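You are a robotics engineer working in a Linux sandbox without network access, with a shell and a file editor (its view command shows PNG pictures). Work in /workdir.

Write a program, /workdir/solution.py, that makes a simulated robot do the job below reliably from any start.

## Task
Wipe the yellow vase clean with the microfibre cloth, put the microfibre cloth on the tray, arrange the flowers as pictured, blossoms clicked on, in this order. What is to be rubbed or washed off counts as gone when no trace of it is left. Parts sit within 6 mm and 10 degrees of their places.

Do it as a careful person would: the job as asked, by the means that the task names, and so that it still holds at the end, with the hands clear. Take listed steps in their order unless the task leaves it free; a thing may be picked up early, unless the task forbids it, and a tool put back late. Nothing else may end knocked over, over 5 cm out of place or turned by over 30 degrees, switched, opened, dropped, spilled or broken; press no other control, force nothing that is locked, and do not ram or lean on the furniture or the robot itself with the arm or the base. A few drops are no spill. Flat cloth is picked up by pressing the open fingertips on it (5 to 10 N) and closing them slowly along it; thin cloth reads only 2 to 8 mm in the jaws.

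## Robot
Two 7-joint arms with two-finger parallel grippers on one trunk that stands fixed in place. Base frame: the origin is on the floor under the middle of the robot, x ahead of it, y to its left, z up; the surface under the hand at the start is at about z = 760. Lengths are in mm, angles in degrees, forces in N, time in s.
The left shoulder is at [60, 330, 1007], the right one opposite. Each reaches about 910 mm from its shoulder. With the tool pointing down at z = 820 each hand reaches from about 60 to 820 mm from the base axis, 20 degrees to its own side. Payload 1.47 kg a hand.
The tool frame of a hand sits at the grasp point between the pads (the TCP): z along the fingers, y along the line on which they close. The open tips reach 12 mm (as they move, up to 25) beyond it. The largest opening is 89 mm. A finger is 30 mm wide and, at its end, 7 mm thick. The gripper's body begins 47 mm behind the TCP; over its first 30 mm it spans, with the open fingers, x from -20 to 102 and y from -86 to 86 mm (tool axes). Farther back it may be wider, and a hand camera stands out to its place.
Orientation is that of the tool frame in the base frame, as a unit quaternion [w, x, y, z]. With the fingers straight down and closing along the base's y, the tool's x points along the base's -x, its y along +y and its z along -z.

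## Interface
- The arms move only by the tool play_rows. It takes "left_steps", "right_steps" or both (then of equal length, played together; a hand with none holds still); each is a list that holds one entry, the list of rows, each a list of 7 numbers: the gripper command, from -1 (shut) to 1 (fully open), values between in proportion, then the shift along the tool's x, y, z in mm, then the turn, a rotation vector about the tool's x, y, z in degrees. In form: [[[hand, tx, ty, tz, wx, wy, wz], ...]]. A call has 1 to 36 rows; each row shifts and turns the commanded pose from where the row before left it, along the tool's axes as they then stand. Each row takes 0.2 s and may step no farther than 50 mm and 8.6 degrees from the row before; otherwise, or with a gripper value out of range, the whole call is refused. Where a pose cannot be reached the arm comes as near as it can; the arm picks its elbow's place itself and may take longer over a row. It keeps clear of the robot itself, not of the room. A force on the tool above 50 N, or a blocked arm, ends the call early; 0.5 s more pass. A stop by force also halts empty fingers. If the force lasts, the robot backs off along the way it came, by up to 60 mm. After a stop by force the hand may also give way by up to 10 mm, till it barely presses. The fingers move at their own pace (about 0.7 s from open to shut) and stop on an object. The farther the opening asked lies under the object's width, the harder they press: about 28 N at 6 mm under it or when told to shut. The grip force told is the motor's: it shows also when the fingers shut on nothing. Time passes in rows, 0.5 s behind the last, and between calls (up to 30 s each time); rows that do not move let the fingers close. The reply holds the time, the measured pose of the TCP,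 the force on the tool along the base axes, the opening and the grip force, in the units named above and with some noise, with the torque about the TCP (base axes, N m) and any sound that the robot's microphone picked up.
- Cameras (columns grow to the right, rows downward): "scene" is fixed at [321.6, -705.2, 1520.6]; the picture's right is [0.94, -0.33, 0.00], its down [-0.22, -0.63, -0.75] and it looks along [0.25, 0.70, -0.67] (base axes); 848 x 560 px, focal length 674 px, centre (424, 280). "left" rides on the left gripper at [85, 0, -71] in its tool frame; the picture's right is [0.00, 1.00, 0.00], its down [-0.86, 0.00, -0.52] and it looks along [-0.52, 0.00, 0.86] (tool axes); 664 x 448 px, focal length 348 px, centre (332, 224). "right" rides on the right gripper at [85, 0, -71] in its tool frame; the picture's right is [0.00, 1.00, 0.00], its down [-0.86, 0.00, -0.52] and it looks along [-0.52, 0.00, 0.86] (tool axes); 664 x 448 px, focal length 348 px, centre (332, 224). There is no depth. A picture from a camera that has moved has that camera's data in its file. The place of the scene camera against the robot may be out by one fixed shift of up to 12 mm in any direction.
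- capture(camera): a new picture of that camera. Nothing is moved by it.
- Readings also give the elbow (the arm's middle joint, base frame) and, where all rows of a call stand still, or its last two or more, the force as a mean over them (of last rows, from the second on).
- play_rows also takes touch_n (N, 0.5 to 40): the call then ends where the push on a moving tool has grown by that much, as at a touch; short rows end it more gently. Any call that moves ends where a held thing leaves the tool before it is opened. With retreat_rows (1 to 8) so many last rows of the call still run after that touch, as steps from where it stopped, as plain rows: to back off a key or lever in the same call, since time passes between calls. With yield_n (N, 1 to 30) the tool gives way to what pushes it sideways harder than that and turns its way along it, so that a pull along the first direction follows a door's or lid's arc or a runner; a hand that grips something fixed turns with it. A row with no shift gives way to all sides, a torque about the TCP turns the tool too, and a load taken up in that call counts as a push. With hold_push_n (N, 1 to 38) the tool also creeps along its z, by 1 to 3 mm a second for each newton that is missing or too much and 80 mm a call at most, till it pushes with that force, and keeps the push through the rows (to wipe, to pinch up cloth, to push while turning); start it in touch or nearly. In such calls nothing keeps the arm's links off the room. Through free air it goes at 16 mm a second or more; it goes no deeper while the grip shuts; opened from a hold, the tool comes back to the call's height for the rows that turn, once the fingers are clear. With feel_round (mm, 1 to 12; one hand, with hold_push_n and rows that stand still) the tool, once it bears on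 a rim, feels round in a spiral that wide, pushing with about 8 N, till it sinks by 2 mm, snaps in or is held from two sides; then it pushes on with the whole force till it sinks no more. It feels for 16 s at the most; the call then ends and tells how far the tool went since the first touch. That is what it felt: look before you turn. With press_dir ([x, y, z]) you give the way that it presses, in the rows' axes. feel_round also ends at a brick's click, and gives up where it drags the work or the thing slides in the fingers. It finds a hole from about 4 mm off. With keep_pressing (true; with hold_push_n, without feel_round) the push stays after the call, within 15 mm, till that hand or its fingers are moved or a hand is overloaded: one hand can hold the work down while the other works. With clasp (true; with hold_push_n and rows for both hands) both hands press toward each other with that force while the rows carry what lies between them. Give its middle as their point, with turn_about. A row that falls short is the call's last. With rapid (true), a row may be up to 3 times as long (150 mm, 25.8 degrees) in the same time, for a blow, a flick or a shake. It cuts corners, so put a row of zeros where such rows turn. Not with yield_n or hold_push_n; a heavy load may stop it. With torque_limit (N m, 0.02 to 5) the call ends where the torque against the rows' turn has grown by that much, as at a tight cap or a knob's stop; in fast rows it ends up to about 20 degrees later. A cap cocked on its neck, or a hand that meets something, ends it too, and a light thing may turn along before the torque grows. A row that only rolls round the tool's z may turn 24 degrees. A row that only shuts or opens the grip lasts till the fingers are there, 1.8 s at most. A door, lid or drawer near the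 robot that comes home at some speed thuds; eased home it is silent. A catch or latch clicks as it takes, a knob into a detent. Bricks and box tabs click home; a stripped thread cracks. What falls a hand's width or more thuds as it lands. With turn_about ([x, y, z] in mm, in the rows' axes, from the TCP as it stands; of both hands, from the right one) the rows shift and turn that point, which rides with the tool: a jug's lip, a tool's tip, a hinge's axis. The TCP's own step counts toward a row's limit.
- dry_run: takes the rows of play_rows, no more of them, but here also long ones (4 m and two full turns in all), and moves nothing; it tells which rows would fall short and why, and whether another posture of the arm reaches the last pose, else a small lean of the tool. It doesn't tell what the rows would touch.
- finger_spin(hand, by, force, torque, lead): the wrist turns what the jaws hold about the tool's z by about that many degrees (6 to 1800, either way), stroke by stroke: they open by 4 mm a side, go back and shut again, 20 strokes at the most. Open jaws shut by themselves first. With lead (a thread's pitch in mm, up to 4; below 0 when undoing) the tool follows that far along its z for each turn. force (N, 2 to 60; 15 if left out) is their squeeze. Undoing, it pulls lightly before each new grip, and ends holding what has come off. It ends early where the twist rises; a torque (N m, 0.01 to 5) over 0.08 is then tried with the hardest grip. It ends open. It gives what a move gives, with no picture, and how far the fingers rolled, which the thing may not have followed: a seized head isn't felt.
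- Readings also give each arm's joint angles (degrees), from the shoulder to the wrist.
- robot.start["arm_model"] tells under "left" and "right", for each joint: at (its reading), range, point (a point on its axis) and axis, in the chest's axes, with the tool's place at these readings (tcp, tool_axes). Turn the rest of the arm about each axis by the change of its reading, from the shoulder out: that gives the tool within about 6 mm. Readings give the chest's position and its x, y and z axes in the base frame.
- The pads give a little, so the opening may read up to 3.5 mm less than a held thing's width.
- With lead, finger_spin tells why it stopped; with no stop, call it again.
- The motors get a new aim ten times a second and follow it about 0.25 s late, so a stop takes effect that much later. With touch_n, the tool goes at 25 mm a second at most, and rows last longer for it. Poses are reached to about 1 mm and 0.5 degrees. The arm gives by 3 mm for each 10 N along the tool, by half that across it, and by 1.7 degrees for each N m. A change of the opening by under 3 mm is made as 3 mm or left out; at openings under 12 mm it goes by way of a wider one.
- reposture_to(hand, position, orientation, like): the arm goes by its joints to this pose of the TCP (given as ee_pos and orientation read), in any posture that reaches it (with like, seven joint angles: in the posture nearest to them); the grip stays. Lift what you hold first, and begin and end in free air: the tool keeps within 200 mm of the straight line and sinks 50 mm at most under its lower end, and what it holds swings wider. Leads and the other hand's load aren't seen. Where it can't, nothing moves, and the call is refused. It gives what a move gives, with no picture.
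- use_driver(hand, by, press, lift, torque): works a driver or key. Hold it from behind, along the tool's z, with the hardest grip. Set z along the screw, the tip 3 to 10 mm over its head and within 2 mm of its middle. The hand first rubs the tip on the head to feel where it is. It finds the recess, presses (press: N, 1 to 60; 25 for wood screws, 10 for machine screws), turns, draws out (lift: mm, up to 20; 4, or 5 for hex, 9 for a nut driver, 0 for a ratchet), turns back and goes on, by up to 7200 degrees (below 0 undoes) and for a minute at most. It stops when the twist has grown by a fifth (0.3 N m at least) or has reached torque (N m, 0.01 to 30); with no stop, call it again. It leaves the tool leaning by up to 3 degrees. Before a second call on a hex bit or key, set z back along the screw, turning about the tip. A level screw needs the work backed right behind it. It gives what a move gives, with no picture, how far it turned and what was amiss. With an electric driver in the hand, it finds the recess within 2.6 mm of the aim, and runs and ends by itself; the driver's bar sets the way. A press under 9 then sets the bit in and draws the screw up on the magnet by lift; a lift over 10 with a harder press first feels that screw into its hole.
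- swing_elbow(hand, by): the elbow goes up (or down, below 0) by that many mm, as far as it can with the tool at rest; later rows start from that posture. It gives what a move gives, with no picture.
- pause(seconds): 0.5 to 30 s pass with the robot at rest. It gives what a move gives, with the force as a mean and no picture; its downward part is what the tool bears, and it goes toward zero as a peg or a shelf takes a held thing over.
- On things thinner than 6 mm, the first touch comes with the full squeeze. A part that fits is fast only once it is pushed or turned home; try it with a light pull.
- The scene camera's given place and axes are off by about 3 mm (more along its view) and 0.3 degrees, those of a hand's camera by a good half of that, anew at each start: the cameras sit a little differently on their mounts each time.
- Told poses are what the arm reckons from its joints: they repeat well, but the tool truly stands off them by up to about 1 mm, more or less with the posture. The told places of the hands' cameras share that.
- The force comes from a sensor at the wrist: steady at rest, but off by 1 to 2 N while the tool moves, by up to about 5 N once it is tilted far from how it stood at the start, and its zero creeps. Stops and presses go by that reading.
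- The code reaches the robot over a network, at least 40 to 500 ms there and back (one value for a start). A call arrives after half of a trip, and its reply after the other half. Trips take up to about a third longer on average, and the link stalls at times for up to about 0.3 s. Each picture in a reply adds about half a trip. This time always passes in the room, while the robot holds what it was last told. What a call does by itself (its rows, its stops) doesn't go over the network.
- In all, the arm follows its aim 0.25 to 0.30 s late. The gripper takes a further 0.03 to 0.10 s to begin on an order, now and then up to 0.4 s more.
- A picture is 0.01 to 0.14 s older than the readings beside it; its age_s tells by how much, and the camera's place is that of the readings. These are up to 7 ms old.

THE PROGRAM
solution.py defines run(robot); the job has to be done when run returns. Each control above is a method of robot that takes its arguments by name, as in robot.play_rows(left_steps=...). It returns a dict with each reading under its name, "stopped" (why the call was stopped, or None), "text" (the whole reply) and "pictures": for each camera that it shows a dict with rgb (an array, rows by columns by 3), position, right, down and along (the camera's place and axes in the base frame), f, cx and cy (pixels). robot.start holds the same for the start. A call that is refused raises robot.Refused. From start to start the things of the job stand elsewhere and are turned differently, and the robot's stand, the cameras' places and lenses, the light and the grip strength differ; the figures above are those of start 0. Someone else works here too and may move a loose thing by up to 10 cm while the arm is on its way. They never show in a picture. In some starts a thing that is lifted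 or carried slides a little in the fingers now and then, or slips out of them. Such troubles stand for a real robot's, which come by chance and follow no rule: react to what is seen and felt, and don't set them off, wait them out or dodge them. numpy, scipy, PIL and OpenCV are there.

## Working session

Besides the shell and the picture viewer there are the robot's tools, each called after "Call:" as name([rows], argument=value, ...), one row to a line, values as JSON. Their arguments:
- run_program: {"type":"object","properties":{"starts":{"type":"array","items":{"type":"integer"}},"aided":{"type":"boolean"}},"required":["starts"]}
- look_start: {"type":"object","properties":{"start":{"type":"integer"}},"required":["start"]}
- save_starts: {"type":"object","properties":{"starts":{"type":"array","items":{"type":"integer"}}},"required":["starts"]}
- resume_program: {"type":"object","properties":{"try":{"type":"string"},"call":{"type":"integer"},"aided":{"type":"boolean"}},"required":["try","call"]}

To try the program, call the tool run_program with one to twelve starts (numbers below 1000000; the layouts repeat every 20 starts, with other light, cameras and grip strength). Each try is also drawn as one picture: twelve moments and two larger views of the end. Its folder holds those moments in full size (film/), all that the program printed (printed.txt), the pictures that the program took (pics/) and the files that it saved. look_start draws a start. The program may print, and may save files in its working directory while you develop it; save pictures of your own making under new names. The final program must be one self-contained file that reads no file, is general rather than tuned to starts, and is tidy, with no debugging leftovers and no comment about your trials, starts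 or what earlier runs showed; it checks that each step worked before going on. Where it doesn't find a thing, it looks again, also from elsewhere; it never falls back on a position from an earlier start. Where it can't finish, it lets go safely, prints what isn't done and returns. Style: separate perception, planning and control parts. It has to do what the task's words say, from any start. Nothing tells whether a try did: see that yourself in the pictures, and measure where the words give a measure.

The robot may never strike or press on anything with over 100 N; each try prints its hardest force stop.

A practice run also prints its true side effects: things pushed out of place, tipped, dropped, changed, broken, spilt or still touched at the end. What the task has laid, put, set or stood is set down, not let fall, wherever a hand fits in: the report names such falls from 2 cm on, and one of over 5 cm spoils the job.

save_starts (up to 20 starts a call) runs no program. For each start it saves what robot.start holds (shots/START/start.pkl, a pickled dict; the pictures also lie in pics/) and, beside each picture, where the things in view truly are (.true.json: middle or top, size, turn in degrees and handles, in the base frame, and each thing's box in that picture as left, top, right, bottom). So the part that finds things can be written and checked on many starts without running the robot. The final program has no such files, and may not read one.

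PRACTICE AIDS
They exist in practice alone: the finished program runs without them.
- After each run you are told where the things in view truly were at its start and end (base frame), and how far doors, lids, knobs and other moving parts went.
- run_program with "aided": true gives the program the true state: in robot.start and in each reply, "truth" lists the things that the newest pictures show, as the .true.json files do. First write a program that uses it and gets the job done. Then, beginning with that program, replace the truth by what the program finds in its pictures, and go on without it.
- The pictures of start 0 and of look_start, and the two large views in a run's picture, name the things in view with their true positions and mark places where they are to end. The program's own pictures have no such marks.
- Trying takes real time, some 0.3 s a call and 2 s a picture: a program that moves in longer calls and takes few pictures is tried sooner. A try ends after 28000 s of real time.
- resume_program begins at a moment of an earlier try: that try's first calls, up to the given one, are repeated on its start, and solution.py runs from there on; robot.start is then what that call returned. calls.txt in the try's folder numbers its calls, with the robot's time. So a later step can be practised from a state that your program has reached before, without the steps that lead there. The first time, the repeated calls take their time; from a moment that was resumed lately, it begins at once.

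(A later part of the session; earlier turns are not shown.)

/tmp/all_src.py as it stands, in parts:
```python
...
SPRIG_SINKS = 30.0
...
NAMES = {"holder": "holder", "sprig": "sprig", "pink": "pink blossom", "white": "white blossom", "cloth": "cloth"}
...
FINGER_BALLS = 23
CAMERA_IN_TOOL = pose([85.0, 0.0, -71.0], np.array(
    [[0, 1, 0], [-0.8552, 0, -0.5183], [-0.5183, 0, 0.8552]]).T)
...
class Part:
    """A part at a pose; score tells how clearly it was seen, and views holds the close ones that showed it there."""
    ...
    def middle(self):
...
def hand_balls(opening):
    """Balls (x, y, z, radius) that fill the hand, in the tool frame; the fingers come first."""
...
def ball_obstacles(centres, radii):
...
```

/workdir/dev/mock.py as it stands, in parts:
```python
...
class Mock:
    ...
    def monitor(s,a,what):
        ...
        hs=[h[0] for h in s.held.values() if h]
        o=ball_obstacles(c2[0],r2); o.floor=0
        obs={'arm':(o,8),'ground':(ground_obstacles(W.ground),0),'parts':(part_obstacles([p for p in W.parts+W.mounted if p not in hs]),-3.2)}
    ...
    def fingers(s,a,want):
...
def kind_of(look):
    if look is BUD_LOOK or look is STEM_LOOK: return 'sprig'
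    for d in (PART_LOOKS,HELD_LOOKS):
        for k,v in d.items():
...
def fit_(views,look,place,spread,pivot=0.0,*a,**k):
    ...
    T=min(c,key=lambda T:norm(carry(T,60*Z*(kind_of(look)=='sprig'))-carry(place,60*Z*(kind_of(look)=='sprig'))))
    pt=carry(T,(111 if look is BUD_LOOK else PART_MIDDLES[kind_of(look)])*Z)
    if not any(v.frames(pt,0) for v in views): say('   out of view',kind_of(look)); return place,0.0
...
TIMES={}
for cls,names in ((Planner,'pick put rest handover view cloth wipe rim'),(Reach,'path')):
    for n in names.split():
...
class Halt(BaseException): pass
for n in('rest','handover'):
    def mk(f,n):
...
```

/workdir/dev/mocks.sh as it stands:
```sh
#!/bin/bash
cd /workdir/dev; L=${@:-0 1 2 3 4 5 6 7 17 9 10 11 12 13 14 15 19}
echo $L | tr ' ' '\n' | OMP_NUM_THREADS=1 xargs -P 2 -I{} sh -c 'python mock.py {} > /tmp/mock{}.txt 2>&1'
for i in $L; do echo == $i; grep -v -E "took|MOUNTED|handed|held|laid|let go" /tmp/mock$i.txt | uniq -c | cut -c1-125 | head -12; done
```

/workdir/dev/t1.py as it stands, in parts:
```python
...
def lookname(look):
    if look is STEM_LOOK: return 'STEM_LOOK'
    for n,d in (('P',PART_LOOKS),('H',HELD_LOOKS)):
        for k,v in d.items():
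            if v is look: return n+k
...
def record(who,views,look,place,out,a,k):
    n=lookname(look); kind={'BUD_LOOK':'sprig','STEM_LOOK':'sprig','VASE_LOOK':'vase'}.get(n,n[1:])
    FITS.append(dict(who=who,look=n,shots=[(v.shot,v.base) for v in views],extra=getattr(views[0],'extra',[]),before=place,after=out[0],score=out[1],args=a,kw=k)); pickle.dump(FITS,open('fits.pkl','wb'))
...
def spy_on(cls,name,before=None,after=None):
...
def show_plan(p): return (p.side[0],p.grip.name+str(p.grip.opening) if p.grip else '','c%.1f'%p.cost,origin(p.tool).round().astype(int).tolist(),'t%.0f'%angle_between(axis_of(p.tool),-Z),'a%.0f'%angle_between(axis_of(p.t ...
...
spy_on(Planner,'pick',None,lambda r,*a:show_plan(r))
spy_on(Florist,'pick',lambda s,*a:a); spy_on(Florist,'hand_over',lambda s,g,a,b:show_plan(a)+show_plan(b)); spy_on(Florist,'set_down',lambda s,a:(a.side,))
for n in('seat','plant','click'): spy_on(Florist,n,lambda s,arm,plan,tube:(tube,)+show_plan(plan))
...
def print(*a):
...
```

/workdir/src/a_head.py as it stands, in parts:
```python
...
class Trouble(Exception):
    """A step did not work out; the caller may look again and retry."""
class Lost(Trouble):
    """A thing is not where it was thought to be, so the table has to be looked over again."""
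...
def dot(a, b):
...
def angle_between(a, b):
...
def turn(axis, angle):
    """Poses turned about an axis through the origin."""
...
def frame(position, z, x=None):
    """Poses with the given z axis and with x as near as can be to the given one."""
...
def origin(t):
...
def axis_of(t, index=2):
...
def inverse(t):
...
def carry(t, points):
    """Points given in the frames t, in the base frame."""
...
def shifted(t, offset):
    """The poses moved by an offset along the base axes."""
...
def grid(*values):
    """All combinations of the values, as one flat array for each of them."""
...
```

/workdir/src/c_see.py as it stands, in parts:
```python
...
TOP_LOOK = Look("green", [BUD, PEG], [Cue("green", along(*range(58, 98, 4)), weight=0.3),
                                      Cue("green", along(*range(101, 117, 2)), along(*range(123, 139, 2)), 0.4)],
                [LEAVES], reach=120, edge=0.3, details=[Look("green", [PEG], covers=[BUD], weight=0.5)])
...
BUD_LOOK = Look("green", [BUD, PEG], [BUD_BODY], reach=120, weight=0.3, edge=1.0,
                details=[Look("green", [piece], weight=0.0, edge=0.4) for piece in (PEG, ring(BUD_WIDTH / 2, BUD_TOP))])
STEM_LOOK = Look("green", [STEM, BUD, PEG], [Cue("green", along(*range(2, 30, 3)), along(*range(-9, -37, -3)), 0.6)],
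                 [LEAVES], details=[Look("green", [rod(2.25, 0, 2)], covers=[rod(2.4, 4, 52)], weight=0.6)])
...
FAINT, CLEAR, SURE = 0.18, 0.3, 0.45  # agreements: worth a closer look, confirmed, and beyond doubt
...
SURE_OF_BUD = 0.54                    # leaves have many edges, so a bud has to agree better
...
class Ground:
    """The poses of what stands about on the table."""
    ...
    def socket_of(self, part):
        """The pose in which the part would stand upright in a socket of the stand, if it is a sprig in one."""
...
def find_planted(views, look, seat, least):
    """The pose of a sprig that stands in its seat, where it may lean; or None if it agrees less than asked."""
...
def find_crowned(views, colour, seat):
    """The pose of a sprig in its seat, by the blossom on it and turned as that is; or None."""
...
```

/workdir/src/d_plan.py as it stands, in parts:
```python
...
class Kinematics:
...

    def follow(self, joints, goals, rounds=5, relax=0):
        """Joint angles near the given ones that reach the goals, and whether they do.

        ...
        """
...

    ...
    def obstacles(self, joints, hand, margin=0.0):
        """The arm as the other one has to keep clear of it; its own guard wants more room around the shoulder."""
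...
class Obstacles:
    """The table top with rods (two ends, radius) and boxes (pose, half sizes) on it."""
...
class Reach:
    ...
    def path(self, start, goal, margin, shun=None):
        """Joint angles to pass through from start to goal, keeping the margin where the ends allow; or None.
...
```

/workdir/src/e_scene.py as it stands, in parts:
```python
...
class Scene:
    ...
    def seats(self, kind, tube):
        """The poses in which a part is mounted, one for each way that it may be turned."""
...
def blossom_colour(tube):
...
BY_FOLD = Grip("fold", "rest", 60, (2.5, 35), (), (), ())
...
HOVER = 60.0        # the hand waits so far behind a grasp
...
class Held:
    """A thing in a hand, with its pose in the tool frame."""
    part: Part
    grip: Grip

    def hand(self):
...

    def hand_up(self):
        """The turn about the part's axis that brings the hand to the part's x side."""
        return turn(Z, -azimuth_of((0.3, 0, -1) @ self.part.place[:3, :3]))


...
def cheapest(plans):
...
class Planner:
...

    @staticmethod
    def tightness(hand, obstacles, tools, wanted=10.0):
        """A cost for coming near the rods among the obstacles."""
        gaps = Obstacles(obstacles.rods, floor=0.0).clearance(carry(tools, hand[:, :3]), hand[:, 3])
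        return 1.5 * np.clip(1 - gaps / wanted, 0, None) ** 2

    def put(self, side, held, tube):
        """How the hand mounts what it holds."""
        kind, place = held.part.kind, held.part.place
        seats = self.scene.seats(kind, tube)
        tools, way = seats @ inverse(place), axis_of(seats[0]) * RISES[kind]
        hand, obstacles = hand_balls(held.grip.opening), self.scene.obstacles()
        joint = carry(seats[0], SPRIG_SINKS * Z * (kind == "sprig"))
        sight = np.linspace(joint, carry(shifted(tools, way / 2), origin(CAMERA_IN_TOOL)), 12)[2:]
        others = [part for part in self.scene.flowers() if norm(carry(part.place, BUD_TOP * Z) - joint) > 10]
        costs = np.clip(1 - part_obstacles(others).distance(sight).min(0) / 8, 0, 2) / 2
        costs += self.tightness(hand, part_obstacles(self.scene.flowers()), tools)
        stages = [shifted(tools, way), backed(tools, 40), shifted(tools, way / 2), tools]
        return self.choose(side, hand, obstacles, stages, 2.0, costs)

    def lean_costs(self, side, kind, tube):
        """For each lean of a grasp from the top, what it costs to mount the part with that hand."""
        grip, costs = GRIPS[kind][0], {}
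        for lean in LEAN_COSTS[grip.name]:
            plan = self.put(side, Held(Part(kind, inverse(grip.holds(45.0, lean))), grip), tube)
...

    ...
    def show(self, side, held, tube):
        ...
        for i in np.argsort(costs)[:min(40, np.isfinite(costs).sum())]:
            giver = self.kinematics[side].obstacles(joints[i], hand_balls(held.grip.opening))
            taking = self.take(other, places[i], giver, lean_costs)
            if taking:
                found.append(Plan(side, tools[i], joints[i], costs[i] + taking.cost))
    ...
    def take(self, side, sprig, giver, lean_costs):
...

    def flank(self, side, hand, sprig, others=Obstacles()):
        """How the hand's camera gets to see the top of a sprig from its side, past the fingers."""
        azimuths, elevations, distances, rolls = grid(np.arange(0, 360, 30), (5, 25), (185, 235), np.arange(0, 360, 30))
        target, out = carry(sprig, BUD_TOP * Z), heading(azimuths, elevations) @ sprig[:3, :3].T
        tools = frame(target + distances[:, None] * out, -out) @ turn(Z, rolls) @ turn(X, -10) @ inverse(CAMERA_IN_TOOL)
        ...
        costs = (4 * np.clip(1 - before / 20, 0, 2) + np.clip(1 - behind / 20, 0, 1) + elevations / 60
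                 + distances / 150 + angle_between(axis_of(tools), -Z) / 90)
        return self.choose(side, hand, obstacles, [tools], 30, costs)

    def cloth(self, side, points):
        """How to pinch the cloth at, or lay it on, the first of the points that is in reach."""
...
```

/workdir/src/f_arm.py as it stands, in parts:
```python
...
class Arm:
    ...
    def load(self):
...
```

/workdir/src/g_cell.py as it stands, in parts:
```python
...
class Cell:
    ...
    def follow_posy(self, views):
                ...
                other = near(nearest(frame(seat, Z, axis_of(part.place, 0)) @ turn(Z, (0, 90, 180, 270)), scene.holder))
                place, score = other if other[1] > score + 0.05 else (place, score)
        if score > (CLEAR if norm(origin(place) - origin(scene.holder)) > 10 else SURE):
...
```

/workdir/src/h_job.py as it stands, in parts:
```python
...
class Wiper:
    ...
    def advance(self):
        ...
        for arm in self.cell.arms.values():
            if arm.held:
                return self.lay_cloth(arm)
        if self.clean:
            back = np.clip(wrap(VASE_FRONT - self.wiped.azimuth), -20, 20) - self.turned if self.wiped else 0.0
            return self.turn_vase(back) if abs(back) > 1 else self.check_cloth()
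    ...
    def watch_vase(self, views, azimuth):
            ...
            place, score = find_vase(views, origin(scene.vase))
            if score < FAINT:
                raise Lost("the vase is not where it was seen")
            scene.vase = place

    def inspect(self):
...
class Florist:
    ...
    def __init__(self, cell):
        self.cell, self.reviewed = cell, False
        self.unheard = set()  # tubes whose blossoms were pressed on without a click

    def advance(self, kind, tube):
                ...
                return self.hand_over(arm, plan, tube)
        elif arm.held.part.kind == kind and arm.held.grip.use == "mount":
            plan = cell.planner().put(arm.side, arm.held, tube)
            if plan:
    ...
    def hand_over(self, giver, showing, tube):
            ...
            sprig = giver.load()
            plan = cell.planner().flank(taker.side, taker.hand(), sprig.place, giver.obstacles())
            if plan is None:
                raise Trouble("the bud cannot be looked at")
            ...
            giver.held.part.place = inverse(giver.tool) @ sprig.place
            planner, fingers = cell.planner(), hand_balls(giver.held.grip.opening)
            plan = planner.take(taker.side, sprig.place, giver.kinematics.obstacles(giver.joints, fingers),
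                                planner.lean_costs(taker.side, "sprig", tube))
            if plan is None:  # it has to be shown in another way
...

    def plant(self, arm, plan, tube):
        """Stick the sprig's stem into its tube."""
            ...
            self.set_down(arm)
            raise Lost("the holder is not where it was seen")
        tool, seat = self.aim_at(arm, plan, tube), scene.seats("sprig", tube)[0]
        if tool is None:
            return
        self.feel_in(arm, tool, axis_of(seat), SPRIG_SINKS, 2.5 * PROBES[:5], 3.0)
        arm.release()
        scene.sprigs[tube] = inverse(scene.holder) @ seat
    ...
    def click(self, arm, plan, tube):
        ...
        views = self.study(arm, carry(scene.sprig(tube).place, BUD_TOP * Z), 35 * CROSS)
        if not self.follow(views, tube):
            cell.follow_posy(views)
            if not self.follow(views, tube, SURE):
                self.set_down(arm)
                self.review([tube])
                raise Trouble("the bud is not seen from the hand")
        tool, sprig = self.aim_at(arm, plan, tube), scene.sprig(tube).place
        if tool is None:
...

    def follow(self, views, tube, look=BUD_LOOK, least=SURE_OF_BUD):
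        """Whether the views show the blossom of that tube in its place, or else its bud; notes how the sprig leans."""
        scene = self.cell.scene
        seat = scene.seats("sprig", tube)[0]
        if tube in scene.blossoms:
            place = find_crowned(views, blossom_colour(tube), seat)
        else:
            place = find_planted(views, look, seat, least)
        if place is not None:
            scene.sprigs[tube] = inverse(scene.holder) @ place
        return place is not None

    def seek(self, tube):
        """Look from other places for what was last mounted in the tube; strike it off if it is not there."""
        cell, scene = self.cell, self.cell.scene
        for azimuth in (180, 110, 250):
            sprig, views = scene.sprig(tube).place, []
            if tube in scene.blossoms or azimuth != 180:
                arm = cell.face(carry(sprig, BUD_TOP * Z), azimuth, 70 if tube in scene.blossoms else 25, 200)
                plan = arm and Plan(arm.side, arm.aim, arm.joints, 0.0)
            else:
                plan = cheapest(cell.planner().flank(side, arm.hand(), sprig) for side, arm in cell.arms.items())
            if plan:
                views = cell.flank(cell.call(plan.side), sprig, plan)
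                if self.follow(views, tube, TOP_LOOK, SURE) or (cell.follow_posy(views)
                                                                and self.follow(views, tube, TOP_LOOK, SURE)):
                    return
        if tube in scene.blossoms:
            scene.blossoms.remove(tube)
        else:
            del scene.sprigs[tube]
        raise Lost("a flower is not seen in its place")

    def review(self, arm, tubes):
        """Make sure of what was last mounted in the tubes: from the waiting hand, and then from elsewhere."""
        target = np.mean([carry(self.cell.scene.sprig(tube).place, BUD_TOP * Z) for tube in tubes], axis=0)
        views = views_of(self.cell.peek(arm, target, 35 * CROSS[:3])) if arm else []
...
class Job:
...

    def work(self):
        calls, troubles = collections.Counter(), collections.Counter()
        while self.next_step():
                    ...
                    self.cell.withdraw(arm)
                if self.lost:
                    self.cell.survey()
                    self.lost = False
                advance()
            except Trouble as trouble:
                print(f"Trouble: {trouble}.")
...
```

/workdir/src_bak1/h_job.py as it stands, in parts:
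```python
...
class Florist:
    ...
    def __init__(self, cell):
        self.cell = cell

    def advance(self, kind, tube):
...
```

```bash
cd /workdir; cp -r src src_bak4; python - <<'EOF'
import re
def sub(path, old, new):
    s=open(path).read(); assert s.count(old)==1,(path,old[:60],s.count(old)); open(path,'w').write(s.replace(old,new))
H='src/h_job.py'; E='src/e_scene.py'; G='src/g_cell.py'
sub(H,'''        elif arm.held.part.kind == kind and arm.held.grip.use == "mount":
''','''        elif arm.held.part.kind == kind and arm.held.grip.use == "mount" and arm.held.misses < 2:
''')
sub(E,'''    """A thing in a hand, with its pose in the tool frame."""
    part: Part
    grip: Grip
''','''    """A thing in a hand, with its pose in the tool frame, and how often it has missed its seat."""
    part: Part
    grip: Grip
    misses: int = 0
''')
s=open(H).read()
a=s.index('    @staticmethod\n    def feel_in'); b=s.index('    def plant(')
s=s[:a]+'''    @staticmethod
    def feel_in(arm, tool, out, depth, offsets, force, slant=np.zeros(3)):
        """Bring a peg and its hole together along the direction out, trying the sideways offsets in turn.

        At the tool pose they are home, so deep inside each other. For each mm by which the hole's rim
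        is met too early, that pose is shifted by slant.
        """
        across = frame(np.zeros(3), out, axis_of(tool, 0))[:3, :2]
        for offset in offsets @ across.T:
            start, goal = shifted(tool, offset + (depth + 5) * out), shifted(tool, offset - (5 + depth / 4) * out)
            arm.go(start)
            met = arm.touch(goal, force, step=force)  # the lighter the touch, the shorter the rows
            short = dot(origin(arm.tool) - origin(tool), out)
            if met and short < min(depth / 2, 5):
                return
            arm.move(start, step=20)
            if not met:
                break
            early = short + 1 - depth
            tool = shifted(tool, early * slant * (abs(early) < 10))
        arm.held.misses += 1
        raise Trouble(f"the {NAMES[arm.held.part.kind]} does not find its seat")

'''+s[b:]
a=s.index('    def follow(self'); b=s.index('    def review(')
s=s[:a]+'''    def follow(self, views, tube, look=BUD_LOOK, least=SURE_OF_BUD):
        """Whether the views show the blossom of that tube in its place, or else its bud; notes how the sprig leans."""
        scene = self.cell.scene

        def find():
            seat = scene.seats("sprig", tube)[0]
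            crowned = tube in scene.blossoms
            return find_crowned(views, blossom_colour(tube), seat) if crowned else find_planted(views, look, seat, least)

        place = find()
        if place is None and self.cell.follow_posy(views):
            place = find()
        if place is not None:
            scene.sprigs[tube] = inverse(scene.holder) @ place
        return place is not None

    def seek(self, tube):
        """Look from other places for what was last mounted in the tube; strike it off if it is not there."""
        cell, scene, tried = self.cell, self.cell.scene, []
        arms = [arm for arm in cell.arms.values() if arm.held] or cell.arms.values()
        elevations = (50, 70) if tube in scene.blossoms else (5, 25)
        for _ in range(3):
            sprig = scene.sprig(tube).place
            plan = cheapest(cell.planner().flank(arm.side, arm.hand(), sprig, elevations, tried=tried) for arm in arms)
            if plan is None:
                raise Trouble("the posy cannot be looked at")
            tried.append(plan.tool)
            if self.follow(cell.flank(cell.call(plan.side), sprig, plan), tube, TOP_LOOK, SURE):
                return
        if tube in scene.blossoms:
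            scene.blossoms.remove(tube)
        else:
            del scene.sprigs[tube]
        raise Lost("a flower is not seen in its place")

'''+s[b:]
open(H,'w').write(s)
sub(H,'''        self.feel_in(arm, tool, axis_of(seat), SPRIG_SINKS, 2.5 * PROBES[:5], 3.0)
''','''        sight = origin(seat) - carry(tool, origin(CAMERA_IN_TOOL))  # along it, the stem's end is known least
        self.feel_in(arm, tool, axis_of(seat), SPRIG_SINKS, 2.5 * PROBES[[0, 0, 1, 2, 3, 4]], 3.0,
                     sight / dot(sight, axis_of(seat)))
''')
sub(H,'''        if not self.follow(views, tube):
            cell.follow_posy(views)
            if not self.follow(views, tube, SURE):
                self.set_down(arm)
                self.review([tube])
                raise Trouble("the bud is not seen from the hand")
''','''        if arm.held.misses or not self.follow(views, tube):
            self.seek(tube)
            cell.travel(arm, plan.joints)
''')
sub(H,'''            plan = cell.planner().flank(taker.side, taker.hand(), sprig.place, giver.obstacles())
''','''            plan = cell.planner().flank(taker.side, taker.hand(), sprig.place, (5, 25), giver.obstacles())
''')
sub(H,'''        self.cell, self.reviewed = cell, False
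        self.unheard = set()  # tubes''','''        self.cell = cell
        self.unheard = set()  # tubes''')
sub(E,'''    def flank(self, side, hand, sprig, others=Obstacles()):
        """How the hand's camera gets to see the top of a sprig from its side, past the fingers."""
        azimuths, elevations, distances, rolls = grid(np.arange(0, 360, 30), (5, 25), (185, 235), np.arange(0, 360, 30))
''','''    def flank(self, side, hand, sprig, elevations, others=Obstacles(), tried=()):
        """How the hand's camera gets to see the top of a sprig past the fingers, and not from a pose that was tried."""
        around = np.arange(0, 360, 30)
        azimuths, elevations, distances, rolls = grid(around, elevations, (185, 235), around)
''')
sub(E,'''                 + distances / 150 + angle_between(axis_of(tools), -Z) / 90)
''','''                 + distances / 150 + angle_between(axis_of(tools), -Z) / 90)
        for tool in tried:
            costs += 10 * (angle_between(out, carry(tool, origin(CAMERA_IN_TOOL)) - target) < 35)
''')
sub(G,'other if other[1] > score + 0.05 else','other if other[1] > score + 0.1 else')
EOF
cat src/a_head.py | sed -n 1,146p | grep -n -A4 "def angle_between"; cat src/d_plan.py
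```

```text
59:def angle_between(a, b):
60-    return np.degrees(np.arccos(np.clip(dot(unit(a), unit(b)), -1, 1)))
61-
62-
63-def wrap(angle, period=360.0):
# =============================================================================
# Planning: kinematics, clearance and paths
# =============================================================================
class Kinematics:
    """Forward and inverse kinematics of one arm, for many poses at once."""

    LEVER = 300.0  # weighs turns against shifts

    def __init__(self, start, side):
        model, chest = start["arm_model"][side], np.array(start["chest position"], float)
        self.rest = np.array(model["at"], float)
        self.limits = np.array(model["range"], float) + (6, -6)
        self.limits[3] = (32, 166)
        self.points = np.array(model["point"], float) + chest
        self.axes = unit(model["axis"])
        tool_axes = Rotation.from_matrix(np.array(model["tool_axes"], float).T).as_matrix()
        self.tool = pose(np.array(model["tcp"], float) + chest, tool_axes)
        self.skew = np.array([np.cross(np.eye(3), a) for a in self.axes])

    def forward(self, joints):
        """Tool poses, and a point on each joint's axis with that axis."""
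        angles = np.radians(np.atleast_2d(joints) - self.rest)[..., None, None]
        count = len(angles)
        rotation, shift = np.tile(np.eye(3), (count, 1, 1)), np.zeros((count, 3))
        points, axes = np.empty((count, 7, 3)), np.empty((count, 7, 3))
        for i, skew in enumerate(self.skew):
            points[:, i], axes[:, i] = rotation @ self.points[i] + shift, rotation @ self.axes[i]
            rotation = rotation @ (np.eye(3) + np.sin(angles[:, i]) * skew
                                   + (1 - np.cos(angles[:, i])) * (skew @ skew))
            shift = points[:, i] - rotation @ self.points[i]
        return pose(shift, rotation) @ self.tool, points, axes

    def _error(self, joints, goals):
        tool, points, axes = self.forward(joints)
        r = goals[..., :3, :3] @ tool[:, :3, :3].transpose(0, 2, 1)
        sine = (r[:, (2, 0, 1), (1, 2, 0)] - r[:, (1, 2, 0), (2, 0, 1)]) / 2
        angle = np.arctan2(norm(sine), (np.trace(r, axis1=1, axis2=2) - 1) / 2)
        error = np.hstack([(origin(goals) - origin(tool)) / self.LEVER, unit(sine) * angle[:, None]])
        levers = np.cross(axes, origin(tool)[:, None] - points) / self.LEVER
        return error, np.concatenate([levers, axes], 2).transpose(0, 2, 1)

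    def follow(self, joints, goals, rounds=5, relax=0):
        """Joint angles near the given ones that reach the goals, and whether they do.

        During the first `relax` rounds the elbow and wrist also drift to an easy posture.
        """
        joints = np.array(np.atleast_2d(joints), float)
        for i in range(rounds):
            error, jacobian = self._error(joints, goals)
            wish = np.radians(joints) * (0, 0, -0.4, 0, -0.2, 0, 0) * (i < relax)
            square = jacobian @ jacobian.transpose(0, 2, 1) + 4e-4 * np.eye(6)
            rest = error[..., None] - jacobian @ wish[..., None]
            step = np.degrees((jacobian.transpose(0, 2, 1) @ np.linalg.solve(square, rest))[..., 0] + wish)
            joints += step * np.minimum(1, 30 / np.maximum(np.abs(step).max(1), 1e-9))[:, None]
            if relax:
                joints[:, 6] = wrap(joints[:, 6])
            joints[:, :6] = np.clip(joints[:, :6], self.limits[:6, 0], self.limits[:6, 1])
        reached = norm(self._error(joints, goals)[0]) * self.LEVER < 1.0
        return joints, reached & (np.abs(joints[:, 6]) < self.limits[6, 1])

    def solve(self, goals):
        """Elbow-up joint angles for the goals, and whether they reach them."""
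        wrist = carry(goals, -250.0 * Z) - self.points[0]
        joints = np.tile([0.0, -5.0, 0.0, 110.0, 0.0, 65.0, 0.0], (len(goals), 1))
        joints[:, 0] = azimuth_of(wrist) * np.sign(self.axes[0, 2])
        tool, _, axes = self.forward(joints)
        x_now, x_goal = axis_of(tool, 0), axis_of(goals, 0)
        joints[:, 6] = np.degrees(np.arctan2(dot(np.cross(x_now, x_goal), axes[:, 6]), dot(x_now, x_goal)))
        return self.follow(joints, goals, rounds=18, relax=12)

    def strain(self, joints):
        """How awkward the postures are: 0 is easy, 1 is near some limit."""
        size = np.abs(joints)
        terms = [(size[:, 2] / 70) ** 2, (size[:, 4] / 110) ** 2, (size[:, 6] / 170) ** 8,
                 np.clip((58 - joints[:, 3]) / 24, 0, 1) ** 2, np.clip((joints[:, 3] - 150) / 16, 0, 1) ** 2,
                 np.clip(1 - size[:, 5] / 20, 0, 1) * (0.2 + size[:, 4] / 60)]
        return np.sum(terms, axis=0)

    def balls(self, joints, hand):
        """Centres and radii of balls that fill the hand (given in the tool frame) and the arm."""
        tool, points, axes = self.forward(joints)
        shoulder, elbow, wrist = points[:, 0], points[:, 3], points[:, 4]
        forearm = axes[:, 4] * np.sign(dot(axes[:, 4], elbow - wrist))[:, None]
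        links = [wrist + d * forearm for d in (0, 70, 140, 210, 280)]
        links += [elbow + share * (shoulder - elbow) for share in (0, 0.33, 0.66, 1)]
        radii = (72, 62, 62, 62, 66, 95, 85, 85, 105)
        centres = np.concatenate([carry(tool, hand[:, :3]), np.stack(links, 1)], 1)
        return centres, np.concatenate([hand[:, 3], radii])

    def obstacles(self, joints, hand, margin=0.0):
        """The arm as the other one has to keep clear of it; its own guard wants more room around the shoulder."""
        centres, radii = self.balls(joints, hand)
        balls = zip(centres.reshape(-1, 3), np.tile(radii + margin, len(centres)))
        column = (self.points[0] - 250 * Z, self.points[0] + 80 * Z, 140.0)
        return Obstacles([column, *((centre, centre, radius) for centre, radius in balls)])


class Obstacles:
    """The table top with rods (two ends, radius) and boxes (pose, half sizes) on it."""

    def __init__(self, rods=(), boxes=(), floor=TABLE_Z):
        self.rods, self.boxes, self.floor = list(rods), list(boxes), floor

    def __add__(self, other):
        return Obstacles(self.rods + other.rods, self.boxes + other.boxes, max(self.floor, other.floor))

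    def near(self, point, radius):
        """Those of the obstacles that come so near to the point."""
        rods = [(a, b, r) for a, b, r in self.rods if norm(point - (a + b) / 2) < radius + r + norm(b - a) / 2]
        boxes = [box for box in self.boxes if Obstacles(boxes=[box], floor=0.0).distance(point) < radius]
        return Obstacles(rods, boxes, self.floor)

    def distance(self, points):
        """Distance of each point from the nearest surface."""
        flat = points.reshape(-1, 3).astype(np.float32)
        least = flat[:, 2] - self.floor
        if self.rods:
            starts, ends, radii = (np.array(v, np.float32) for v in zip(*self.rods))
            spans = ends - starts
            lengths = np.maximum(dot(spans, spans), 1e-6)
            centre = flat.mean(0)
            starts = starts - centre
            for i in range(0, len(flat), 8000):
                part = flat[i:i + 8000] - centre
                along = part @ spans.T - dot(starts, spans)
                share = np.clip(along / lengths, 0, 1)
                square = (dot(part, part)[:, None] - 2 * part @ starts.T + dot(starts, starts)
                          - share * (2 * along - share * lengths))
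                gaps = np.sqrt(np.maximum(square, 0)) - radii
                least[i:i + 8000] = np.minimum(least[i:i + 8000], gaps.min(1))
        for place, half in self.boxes:
            excess = np.abs(carry(inverse(place), flat)) - half
            least = np.minimum(least, norm(np.maximum(excess, 0)) + np.minimum(excess.max(1), 0))
        return least.reshape(points.shape[:-1])

    def clearance(self, centres, radii):
        """The least gap around each set of balls."""
        return (self.distance(centres) - radii).min(-1)


@dataclass
class Reach:
    """What one arm can do among the obstacles, with the hand as it is (balls in the tool frame)."""
    kinematics: Kinematics
    hand: np.ndarray
    obstacles: Obstacles

    def hand_gap(self, tools):
        return self.obstacles.clearance(carry(tools, self.hand[:, :3]), self.hand[:, 3])

    def gap(self, joints):
        return self.obstacles.clearance(*self.kinematics.balls(joints, self.hand))

    def rate(self, stages, least_gap, joints=None):
        """Judge candidates that pass through the stacks of tool poses in turn.

        Returns the joint angles at the first stage and the worst strain on the way,
        which is infinite where a candidate does not work.
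        """
        first, strain = np.zeros((len(stages[0]), 7)), np.full(len(stages[0]), np.inf)
        alive = np.arange(len(strain))
        for stage in reversed(stages):
            if len(alive):
                alive = alive[self.hand_gap(stage[alive]) >= least_gap]
        if not len(alive):
            return first, strain
        if joints is None:
            joints, good = self.kinematics.solve(stages[0][alive])
        else:
            joints, good = self.kinematics.follow(np.tile(joints, (len(alive), 1)), stages[0][alive], 8)
        first[alive], worst = joints, self.kinematics.strain(joints)
        for stage in stages[1:]:
            before = joints
            joints, reached = self.kinematics.follow(joints, stage[alive])
            good &= reached & (np.abs(joints - before).max(1) < 35)
            worst = np.maximum(worst, self.kinematics.strain(joints))
        if good.any():
            good[good] = np.minimum(self.gap(joints[good]), self.gap(first[alive[good]])) >= least_gap - 0.2
        strain[alive[good]] = worst[good]
        return first, strain

    def _waypoints(self, start, goal):
        """Postures above and around the two ends, and high ones between them."""
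        nodes = []
        for joints in (start, goal):
            tool = self.kinematics.forward(joints)[0][0]
            inward = unit((self.kinematics.points[0] - origin(tool)) * (1, 1, 0))
            up, back, side = grid((0, 60, 130, 220, 320), (-80, 0, 80, 170), (-120, 0, 120))
            offsets = up[:, None] * Z + back[:, None] * inward + side[:, None] * np.cross(Z, inward)
            tools = np.vstack([shifted(tool, offsets), backed(tool, np.array([40.0, 90.0, 150.0]))])
            found, good = self.kinematics.follow(np.tile(joints, (len(tools), 1)), tools, 8)
            nodes += list(found[good])
        for joints in np.linspace(start, goal, 4):
            nodes += [(joints[0], shoulder, 0, elbow, 0, wrist, joints[6])
                      for shoulder, elbow, wrist in ((-30, 120, 90), (-15, 95, 100), (0, 70, 95), (-15, 110, 55))]
        return np.array(nodes)

    def path(self, start, goal, margin, shun=None):
        """Joint angles to pass through from start to goal, keeping the margin where the ends allow; or None.

        shun tells of points whether the hand had better not stop there.
        """
        ends, weights = np.array([start, goal]), np.array([1, 1, 1, 0.8, 0.5, 0.5, 0.3])
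        end_tools, end_gaps = self.kinematics.forward(ends)[0], self.gap(ends)

        def snag(a, b):
            """The posture between the two that lacks the most room, or None."""
            way = np.linspace(a, b, int(np.abs(a - b) @ weights / 2.5) + 3)
            for joints in (way[::5], way):
                away = norm(origin(self.kinematics.forward(joints)[0])[:, None] - origin(end_tools))
                need = np.minimum(margin, (end_gaps - 3 + np.maximum(0.15, 0.15 - end_gaps / 40) * away).min(1))
                lack = need - self.gap(joints)
                if lack.max() > 0:
                    return joints[lack.argmax()]
            return None

        if snag(start, goal) is None:
            return [goal]
        nodes = self._waypoints(start, goal)
        nodes = np.vstack([ends, nodes[self.gap(nodes) >= margin]])
        spans = (nodes - nodes[:, None]) * weights
        lengths, checked = norm(spans) + 15, np.zeros(spans.shape[:2], bool)
        if shun:
            lengths += 150 * shun(origin(self.kinematics.forward(nodes)[0]))
        for _ in range(500):
            distance, before = csgraph.dijkstra(lengths, indices=0, return_predecessors=True)
            if not np.isfinite(distance[1]):
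                break
            route = [1]
            while route[0]:
                route.insert(0, before[route[0]])
            for a, b in zip(route, route[1:]):
                blocked = None if checked[a, b] else snag(nodes[a], nodes[b])
                checked[a, b] = True
                if blocked is not None:  # steps that pass near the snag become dearer too
                    to_snag = ((blocked - nodes) * weights)[:, None]
                    share = np.clip(dot(to_snag, spans) / (dot(spans, spans) + 1e-9), 0, 1)
                    lengths[(norm(to_snag - share[..., None] * spans) < 10) & ~checked] += 30
                    lengths[a, b] = 0
                    break
            else:
                return list(nodes[route[1:]])
        return None
```

```bash
cd /workdir; python - <<'EOF'
def sub(path, old, new):
    s=open(path).read(); assert s.count(old)==1,(path,old[:60],s.count(old)); open(path,'w').write(s.replace(old,new))
H='src/h_job.py'
sub(H,'''        if score < FAINT:
            self.set_down(arm)
            raise Lost("the vase is not where it was seen")
''','''        if score < FAINT:
            raise Lost("the vase is not where it was seen")
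''')
sub(H,'''            self.set_down(arm)
            raise Lost("the holder is not where it was seen")
''','''            raise Lost("the holder is not where it was seen")
''')
sub(H,'''                if self.lost:
                    self.cell.survey()
''','''                if self.lost:
                    for arm in self.cell.arms.values():
                        self.put_down(arm)
                    self.cell.survey()
''')
sub(H,'''                    if arm.held:
                        (self.wiper.lay_cloth if arm.held.grip is BY_FOLD else self.florist.set_down)(arm)
                    self.cell.park(arm)
''','''                    self.put_down(arm)
                    self.cell.park(arm)
''')
sub(H,'''    def work(self):
''','''    def put_down(self, arm):
        if arm.held:
            (self.wiper.lay_cloth if arm.held.grip is BY_FOLD else self.florist.set_down)(arm)

    def work(self):
''')
M='dev/mock.py'
sub(M,"o=ball_obstacles(c2[0],r2); o.floor=0","o=Obstacles([(c_,c_,r_) for c_,r_ in zip(c2[0],r2)]); o.floor=0")
sub(M,"""    if look is BUD_LOOK or look is STEM_LOOK: return 'sprig'
""","""    if look is BUD_LOOK or look is STEM_LOOK or look is TOP_LOOK: return 'sprig'
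    if look.colour in('pink','white'): return look.colour
""")
sub(M,"pt=carry(T,(111 if look is BUD_LOOK else","pt=carry(T,(111 if look is BUD_LOOK or look is TOP_LOOK else")
sub(M,"'pick put rest handover view cloth wipe rim'","'pick put rest show flank view cloth wipe rim'")
sub(M,"for n in('rest','handover'):","for n in('rest','show'):")
T='dev/t1.py'
sub(T,"""    if look is STEM_LOOK: return 'STEM_LOOK'
""","""    if look is STEM_LOOK: return 'STEM_LOOK'
    if look.colour in('pink','white') and look.reach==120: return 'P'+look.colour
""")
sub(T,"kind={'BUD_LOOK':'sprig',","kind={'TOP_LOOK':'sprig','BUD_LOOK':'sprig',")
sub(T,"lambda s,g,a,b:show_plan(a)+show_plan(b))","lambda s,g,a,b:show_plan(a)); spy_on(Florist,'seek',lambda s,t:(t,)); spy_on(Planner,'flank',None,lambda r,*a,**k:show_plan(r))")
EOF
cat dev/fv.py; cd dev; OMP_NUM_THREADS=1 python mock.py 2 | cut -c1-170
```

```text
"""fv.py RUN START fitids [half] [zoom] : overlay fits"""
from pv import *
def rundir(r,s): return f'/workdir/runs/{r}_start{s}'
def shot(r,s,i): return pickle.load(open(f'{rundir(r,s)}/shot{i:03d}.pkl','rb'))
def fits(r,s): return pickle.load(open(rundir(r,s)+'/fits.pkl','rb'))
def look_of(n): return G[n] if n.endswith('_LOOK') else (PART_LOOKS if n[0]=='P' else HELD_LOOKS)[n[1:]]
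def views_for(r,s,f):
    V=[view_of(shot(r,s,i)).within(b) for i,b in f['shots']]
    if f.get('extra'):
        v=V[0].shared_with([view_of(shot(r,s,i)) for i in f['extra']]); v.sample('green',pose()[None],np.zeros((1,3)))
        v.rgb=np.repeat((v.maps['green']*255).astype(np.uint8)[...,None],3,2)//2+v.rgb//2; return [v]
    return V
def mid_of(f,T): return carry(T,{'BUD_LOOK':108,'VASE_LOOK':80,'Rsprig':45,'STEM_LOOK':45,'Psprig':59,'Pholder':30}.get(f['look'],12)*Z)
if __name__=='__main__':
    r,s=sys.argv[1:3]; F=fits(r,s); h=int(sys.argv[4]) if len(sys.argv)>4 else 80; k=float(sys.argv[5]) if len(sys.argv)>5 else 3; ims=[]
    for spec in sys.argv[3].split(','):
        f=F[int(spec.rstrip('lr'))]; V=views_for(r,s,f)
        for v in (V[-1:] if 'l' in spec else V):
            ims.append(draw(v,[] if 'r' in spec else [(look_of(f['look']),f['after'])],k,(mid_of(f,f['after']),h)))
    mont(ims,'/workdir/v/m.png',max(1,int(1500//(2*h*k))),1.0)
  54.6 vase held right lean 0.0 q [ 56.  41.   0.  69.  -0.  70. -79.]
  58.4 vase let go, mark 100.0
  79.9 cloth held left lean 0.0
  94.3 vase held right lean 0.0 q [ 56.  41.   0.  69.  -0.  70. 131.]
 113.5 vase let go, mark 100.0
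 129.2 cloth laid [-15.   0.   0.]
 143.6 vase held left lean 0.0 q [ 18. -11.   0. 139.   0.  51.  33.]
 147.4 vase let go, mark 174.0
 180.1 took holder tube left [ 284.  -107.   826.6] tool tilt 1.3 to axis 0.0 q [ 64.  15.  -0. 123.  -2.  42. -19.]
 197.8 MOUNTED holder left [  0.   -0.  121.7] lean 0.0 q [ 18. -14.   0. 135.   0.  59.  18.]
 221.8 took sprig stem right [ 547.1 -195.   787.2] tool tilt 0.0 to axis 80.6 q [ 15.  22.   0. 120.  -0.  38. -22.]
 246.3 took sprig bud left [519.4  10.9 893.9] tool tilt 60.0 to axis 0.0 q [  5.  34.  12.  96.  52.  78. -69.]
 247.3 handed over [472.2 -70.8 862.1]
 269.6 MOUNTED sprig left [  0.1  -0.  148.1] lean 0.0 q [ 18. -17.  -0. 123.   0.  74. -72.]
 297.1 took sprig stem right [518.  179.9 818.4] tool tilt 15.0 to axis 99.1 q [41. 50.  5. 70. 13. 57. 56.]
 324.1 took sprig bud left [379.4 331.  893.9] tool tilt 60.0 to axis 0.0 q [-28.  15.   4. 122.  30.  96. -75.]
 325.1 handed over [327.1 240.3 852.2]
 350.7 MOUNTED sprig left [ 10.9  10.9 127.5] lean 0.0 q [  1.  -1.   1. 110.  15.  84. -76.]
 374.9 took sprig stem left [338.2 112.9 786.7] tool tilt 0.0 to axis 83.0 q [ 38.  -1.  -0. 153.   0.  28. -89.]
 397.9 took sprig bud right [ 353.8 -255.9  899.6] tool tilt 43.5 to axis 20.0 q [-14. -13.   1. 147.  40.  73. -99.]
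 398.9 handed over [ 350.  -164.2  860.4]
 425.4 MOUNTED sprig right [-10.8  10.9 127.6] lean 20.0 q [  76.   31.   -8.   75.  -28.   68. -135.]
 470.8 took sprig stem right [ 392.4 -186.6  820.1] tool tilt 15.0 to axis 100.1 q [ 24.   5.  -0. 136.  -2.  54.   8.]
 495.2 took sprig bud left [559.9 338.8 893.9] tool tilt 60.0 to axis 0.0 q [-32.  28.  10. 105.  50.  82. -43.]
 496.2 handed over [559.9 233.9 852. ]
 519.9 MOUNTED sprig left [ 10.8 -10.9 127.6] lean 0.0 q [ 26.   9.  -1.  98.  -7.  92. -49.]
 542.7 took sprig stem left [ 379.6 -166.1  794.1] tool tilt 15.0 to axis 84.4 q [ 65.  41.  -4.  88. -12.  60.  23.]
 565.7 took sprig bud right [ 379.4 -331.   893.9] tool tilt 60.0 to axis 0.0 q [-28.  15.   4. 122.  30.  96. -52.]
 566.7 handed over [ 334.9 -254.   863.8]
 591.8 MOUNTED sprig right [-10.8 -10.9 127.6] lean 0.0 q [ 58.   9.  -1. 105.  -6.  46. -44.]
 615.0 took white petals right [283.6  -0.7 790.4] tool tilt 20.0 to axis 49.5 q [  57.    4.    2.  149.  -47.   24. -103.]
 625.0 set down white [ 440.  -260.   761.1] tilt 0.0
 644.6 took white petals left [ 441.7 -258.3  796.3] tool tilt 10.0 to axis 10.0 q [52. 58.  3. 59.  8. 62. 96.]
 662.3 MOUNTED white left [  0.1   0.  259.4] lean 10.0 q [ 13. -16.  -1. 119.  10.  79.  76.]
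 685.0 took pink petals left [437.4 -70.8 807.8] tool tilt 11.3 to axis 10.0 q [43. 33.  2. 98.  7. 58. 39.]
 703.4 MOUNTED pink left [ 37.8  37.8 232.1] lean 10.0 q [-3.  7.  1. 99. 19. 97. 33.]
 725.8 took pink petals left [502.1 -28.9 807.3] tool tilt 10.3 to axis 10.0 q [39. 37.  0. 90.  0. 63.  4.]
 744.8 MOUNTED pink left [-37.7  37.8 232.2] lean 10.0 q [  7. -33.  -2. 139.  12.  69.  -8.]
 766.4 took pink petals left [295.3 148.  795.4] tool tilt 9.5 to axis 10.0 q [ 40.  -7.   0. 156.  -8.  39. -29.]
 785.2 MOUNTED pink left [ 37.8 -37.8 232.2] lean 10.0 q [ 31.  15.  -1.  89. -14. 101. -61.]
 807.9 took pink petals left [277.2  49.1 787.8] tool tilt 20.0 to axis 49.3 q [ 54.  11.  -0. 134.  -3.  54.  -6.]
 817.8 set down pink [ 400.  -260.   761.1] tilt 0.0
 839.6 took pink petals right [ 402.3 -260.2  796.4] tool tilt 10.0 to axis 10.0 q [ 10.   2.   0. 145.   4.  43.  13.]
 857.9 MOUNTED pink right [-37.7 -37.8 232.2] lean 10.0 q [56. 14.  0. 93.  2. 62. 31.]
Done.
 884.3 END layout 2 mounted 11 dirty False calls 515 pics 197 cpu 42.2 {'path': (98, 3.3, 0.6), 'view': (18, 1.3, 0.1), 'cloth': (6, 0.7, 0.3), 'rim': (16, 1.4, 0.1), 'wi
```

```bash
cd /workdir; sed -i "s/{'BUD_LOOK':108,/{'TOP_LOOK':100,'BUD_LOOK':108,/" dev/fv.py; time dev/mocks.sh
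```

```text
== 0
      1 Done.
      1  795.1 END layout 0 mounted 11 dirty False calls 460 pics 179 cpu 35.6 {'path': (85, 2.9, 0.2), 'view': (18, 1.4, 0.1
== 1
      1  780.5 set down pink [446.5 271.3 768.2] tilt 69.0
      1  805.1 set down pink [440.  260.  761.1] tilt 0.0
      1 Done.
      1  865.4 END layout 1 mounted 11 dirty False calls 503 pics 189 cpu 40.8 {'path': (93, 3.2, 0.3), 'view': (18, 1.4, 0.1
== 2
      1  625.0 set down white [ 440.  -260.   761.1] tilt 0.0
      1  817.8 set down pink [ 400.  -260.   761.1] tilt 0.0
      1 Done.
      1  884.3 END layout 2 mounted 11 dirty False calls 515 pics 197 cpu 44.0 {'path': (98, 3.4, 0.5), 'view': (18, 1.5, 0.1
== 3
      1  713.4 set down pink [400.  140.  761.2] tilt 0.0
      1  788.7 set down pink [480.  220.  761.1] tilt 0.0
      1  871.6 set down pink [366.5 111.3 768.6] tilt 69.0
      1  909.7 set down pink [480.  140.  761.1] tilt 0.0
      1 Done.
      1  973.2 END layout 3 mounted 11 dirty False calls 564 pics 202 cpu 53.4 {'path': (106, 5.0, 0.4), 'view': (18, 1.6, 0.
== 4
      1 Done.
      1  748.7 END layout 4 mounted 11 dirty False calls 431 pics 178 cpu 36.1 {'path': (80, 2.5, 0.2), 'view': (14, 1.3, 0.1
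== 5
      1 Done.
      1  710.8 END layout 5 mounted 11 dirty False calls 410 pics 173 cpu 32.7 {'path': (74, 2.4, 0.3), 'view': (18, 1.5, 0.1
== 6
      1  506.8 set down sprig [352.3 152.5 764.6] tilt 80.0
      1 Done.
      1  787.8 END layout 6 mounted 11 dirty False calls 459 pics 178 cpu 41.2 {'path': (83, 3.3, 0.2), 'view': (18, 1.6, 0.1
== 7
      1 adding sprig
      1  506.7 set down sprig [345.1 261.  764.9] tilt 80.0
      1 Done.
      1  845.1 END layout 7 mounted 11 dirty False calls 488 pics 187 cpu 44.4 {'path': (92, 3.1, 0.1), 'view': (18, 1.7, 0.1
== 17
      1  508.2 set down sprig [447.6 192.5 765. ] tilt 80.0
      1 Done.
      1  826.0 END layout 17 mounted 11 dirty False calls 478 pics 186 cpu 43.8 {'path': (87, 3.5, 0.4), 'view': (18, 1.8, 0.
== 9
      1 adding white
      1  609.5 set down white [ 400.  -300.   761.1] tilt 0.0
      1 Done.
      1  852.2 END layout 9 mounted 11 dirty False calls 489 pics 190 cpu 43.0 {'path': (94, 2.6, 0.1), 'view': (18, 1.6, 0.1
== 10
      1 adding sprig
      1  784.2 set down pink [440.  260.  761.2] tilt 0.0
      1 Done.
      1  843.0 END layout 10 mounted 11 dirty False calls 494 pics 189 cpu 39.7 {'path': (93, 2.9, 0.3), 'view': (18, 1.4, 0.
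== 11
      1 Done.
      1  818.4 END layout 11 mounted 11 dirty False calls 470 pics 184 cpu 38.9 {'path': (90, 2.6, 0.3), 'view': (18, 1.4, 0.
== 12
      1  472.9 set down sprig [467.5 147.6 764.6] tilt 80.0
      1  840.6 set down pink [520.  140.  761.2] tilt 0.0
      1 Done.
      1  898.3 END layout 12 mounted 11 dirty False calls 518 pics 193 cpu 42.6 {'path': (99, 3.5, 0.2), 'view': (18, 1.5, 0.
== 13
      1  807.3 set down pink [400.  220.1 761.2] tilt 0.0
      1 Done.
      1  868.8 END layout 13 mounted 11 dirty False calls 501 pics 191 cpu 40.9 {'path': (92, 3.3, 0.2), 'view': (18, 1.5, 0.
== 14
      1  243.0 set down sprig [387.7 168.1 761.5] tilt 69.9
      1 Trouble: the sprig is not made out in the hand.
      1  774.2 set down pink [400.  220.  761.1] tilt 0.0
      1 Done.
      1  835.8 END layout 14 mounted 11 dirty False calls 487 pics 194 cpu 40.8 {'path': (89, 3.2, 0.3), 'view': (18, 1.6, 0.
== 15
      1 adding sprig
      1  420.1    GAP rows left parts -5.2 [ 408.2 -176.3  802.8] ball 23
      1  499.0 set down sprig [352.4  72.5 764.6] tilt 80.0
      1 Done.
      1  827.4 END layout 15 mounted 11 dirty False calls 480 pics 183 cpu 39.3 {'path': (91, 2.8, 0.1), 'view': (18, 1.7, 0.
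== 19
      1 adding sprig
      1  472.5    GAP rows right arm 4.5 [468.9 -76.6 885.4] ball 55
      1  472.7    GAP rows right arm -2.2 [466.7 -80.4 915.1] ball 55
      1 Done.
      1  809.2 END layout 19 mounted 11 dirty False calls 467 pics 185 cpu 34.6 {'path': (91, 2.0, 0.1), 'view': (18, 1.3, 0.
real	6m3.865s
user	11m14.681s
sys	0m20.746s
```

```bash
cd /workdir; python - <<'EOF'
def sub(path, old, new):
    s=open(path).read(); assert s.count(old)==1,(path,old[:60],s.count(old)); open(path,'w').write(s.replace(old,new))
H='src/h_job.py'; E='src/e_scene.py'
sub(E,'''    def hand_up(self):
''','''    def leaving(self):
        """Balls that fill the hand as it lets go and draws back."""
        hand = hand_balls(self.grip.opening)
        return np.vstack([hand, *(hand[2 * FINGER_BALLS:] - (0, 0, back, 0) for back in (HOVER / 2, HOVER))])

    def hand_up(self):
''')
sub(E,'''            giver = self.kinematics[side].obstacles(joints[i], hand_balls(held.grip.opening))
            taking = self.take(other, places[i], giver, lean_costs)
''','''            taking = self.take(other, places[i], self.kinematics[side].obstacles(joints[i], held.leaving()), lean_costs)
''')
sub(H,'''            planner, fingers = cell.planner(), hand_balls(giver.held.grip.opening)
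            plan = planner.take(taker.side, sprig.place, giver.kinematics.obstacles(giver.joints, fingers),
''','''            planner = cell.planner()
            plan = planner.take(taker.side, sprig.place, giver.kinematics.obstacles(giver.joints, giver.held.leaving()),
''')
EOF
grep -n "" /tmp/mock14.txt | sed -n 8,20p | cut -c1-170;  grep -n "" /tmp/mock19.txt | grep -B3 -A3 GAP | cut -c1-170; dev/mocks.sh 19 6
```

```text
8: 158.2 vase let go, mark 174.0
9: 182.1 took holder tube left [ 279.6 -213.6  826.9] tool tilt 1.9 to axis 0.0 q [ 68.  30.   0. 101.   1.  48.  33.]
10: 199.5 MOUNTED holder left [  0.    0.  121.7] lean 0.0 q [ 34.  -3.   0. 124.  -0.  59.  34.]
11: 219.7 took sprig bud left [ 472.4 -175.4  898.9] tool tilt 0.0 to axis 7.5 q [51. 40.  0. 71.  0. 69. 31.]
12: 243.0 set down sprig [387.7 168.1 761.5] tilt 69.9
13:Trouble: the sprig is not made out in the hand.
14: 266.0 took sprig bud left [434.7 283.2 790.6] tool tilt 60.5 to axis 20.0 q [ -25.   31.    8.  119.   40.   79. -155.]
15: 285.8 MOUNTED sprig left [  0.   -0.  148.1] lean 20.0 q [ 42. -12.   2. 122. -21.  66. -99.]
16: 313.2 took sprig stem right [ 532.5 -297.6  787.4] tool tilt 0.0 to axis 82.3 q [  4.  17.  -0. 128.  -0.  35.  80.]
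17: 339.6 took sprig bud left [379.4 330.9 894. ] tool tilt 60.0 to axis 0.0 q [-28.  15.   4. 122.  30.  96. -36.]
18: 340.6 handed over [332.2 249.2 860.6]
19: 364.7 MOUNTED sprig left [ 10.9  10.9 127.5] lean 0.0 q [ 16.   4.   2. 106.  18.  80. -32.]
20: 391.7 took sprig bud right [ 404.8 -361.3  791.5] tool tilt 61.9 to axis 20.0 q [ -44.   17.    7.  145.   65.   66. -138.]
24: 442.7 took sprig stem right [292.5   1.9 789.3] tool tilt 0.0 to axis 68.4 q [ 55.   7.  -0. 142.   0.  31.  76.]
25: 470.5 took sprig bud left [519.4  10.9 893.9] tool tilt 60.0 to axis 0.0 q [   5.   34.   12.   96.   52.   78. -129.]
26: 471.5 handed over [471.1 -72.8 855.7]
27: 472.5    GAP rows right arm 4.5 [468.9 -76.6 885.4] ball 55
28: 472.7    GAP rows right arm -2.2 [466.7 -80.4 915.1] ball 55
29: 494.0 MOUNTED sprig left [ 10.9 -10.9 127.6] lean 0.0 q [ 25.   7.  -1. 100.  -7.  92. -95.]
30: 521.4 took sprig leaves right [ 395.  -143.6  797.2] tool tilt 0.0 to axis 81.0 q [ 29.   2.  -0. 147.   0.  31.  49.]
31: 550.9 took sprig bud left [520.2  12.5 889.3] tool tilt 60.0 to axis 0.0 q [ 4. 35. 12. 96. 52. 78. 20.]
== 19
      1 adding sprig
      1 Done.
      1  811.4 END layout 19 mounted 11 dirty False calls 467 pics 185 cpu 35.1 {'path': (91, 2.0, 0.1), 'view': (18, 1.4, 0.
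== 6
      1  506.8 set down sprig [352.3 152.5 764.6] tilt 80.0
      1 Done.
      1  787.8 END layout 6 mounted 11 dirty False calls 459 pics 178 cpu 33.1 {'path': (83, 2.5, 0.2), 'view': (18, 1.4, 0.1
```

```bash
cd /workdir/dev; cat > /tmp/q.py <<'EOF'
import sys; sys.path.insert(0,'/workdir/dev')
from pv import *
import json,glob
for N in (5,14,16):
    try: D=pickle.load(open(f'/workdir/v/scene{N}.pkl','rb'))
    except Exception as e: print(N,e); continue
    g=Ground(**D['ground'])
    T=json.load(open(glob.glob(f'/workdir/shots/{N}/**/*scene*.true.json',recursive=True)[0]))
    T=T if isinstance(T,list) else T.get('things',T)
    for k,p in D['parts']:
        P=Part(k,p); s=g.socket_of(P)
        if s is not None:
            print(N,origin(p),axis_of(p).round(2),P.middle(),'socket',origin(s))
    print([(t['centre'],t.get('tilt')) for t in T if 'sprig' in str(t.get('name',t.get('what','')))])
EOF
python /tmp/q.py
```

```text
5 [521.91398858 -62.23503372 773.63941105] [-0.03 -0.1   0.99] [520.02675596 -67.91524869 832.33501149] socket [521.34075505 -74.86060559 772.        ]
[([523.0, -67.0, 831.0], 8), ([630.0, 24.0, 773.0], 79), ([646.0, -54.0, 772.0], 81), ([318.0, 136.0, 772.0], 81), ([463.0, -156.0, 777.0], 87)]
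14 [ 476.00772988 -160.54529972  775.52675541] [-0.07 -0.11  0.99] [ 471.8054657  -166.97156304  834.02499568] socket [ 472.37835276 -175.44621503  772.        ]
[([342.0, -6.0, 771.0], 81), ([529.0, -174.0, 785.0], 79), ([540.0, -330.0, 771.0], 81), ([472.0, -168.0, 831.0], 7), ([434.0, -302.0, 771.0], 81)]
16 [Errno 2] No such file or directory: '/workdir/v/scene16.pkl'
```

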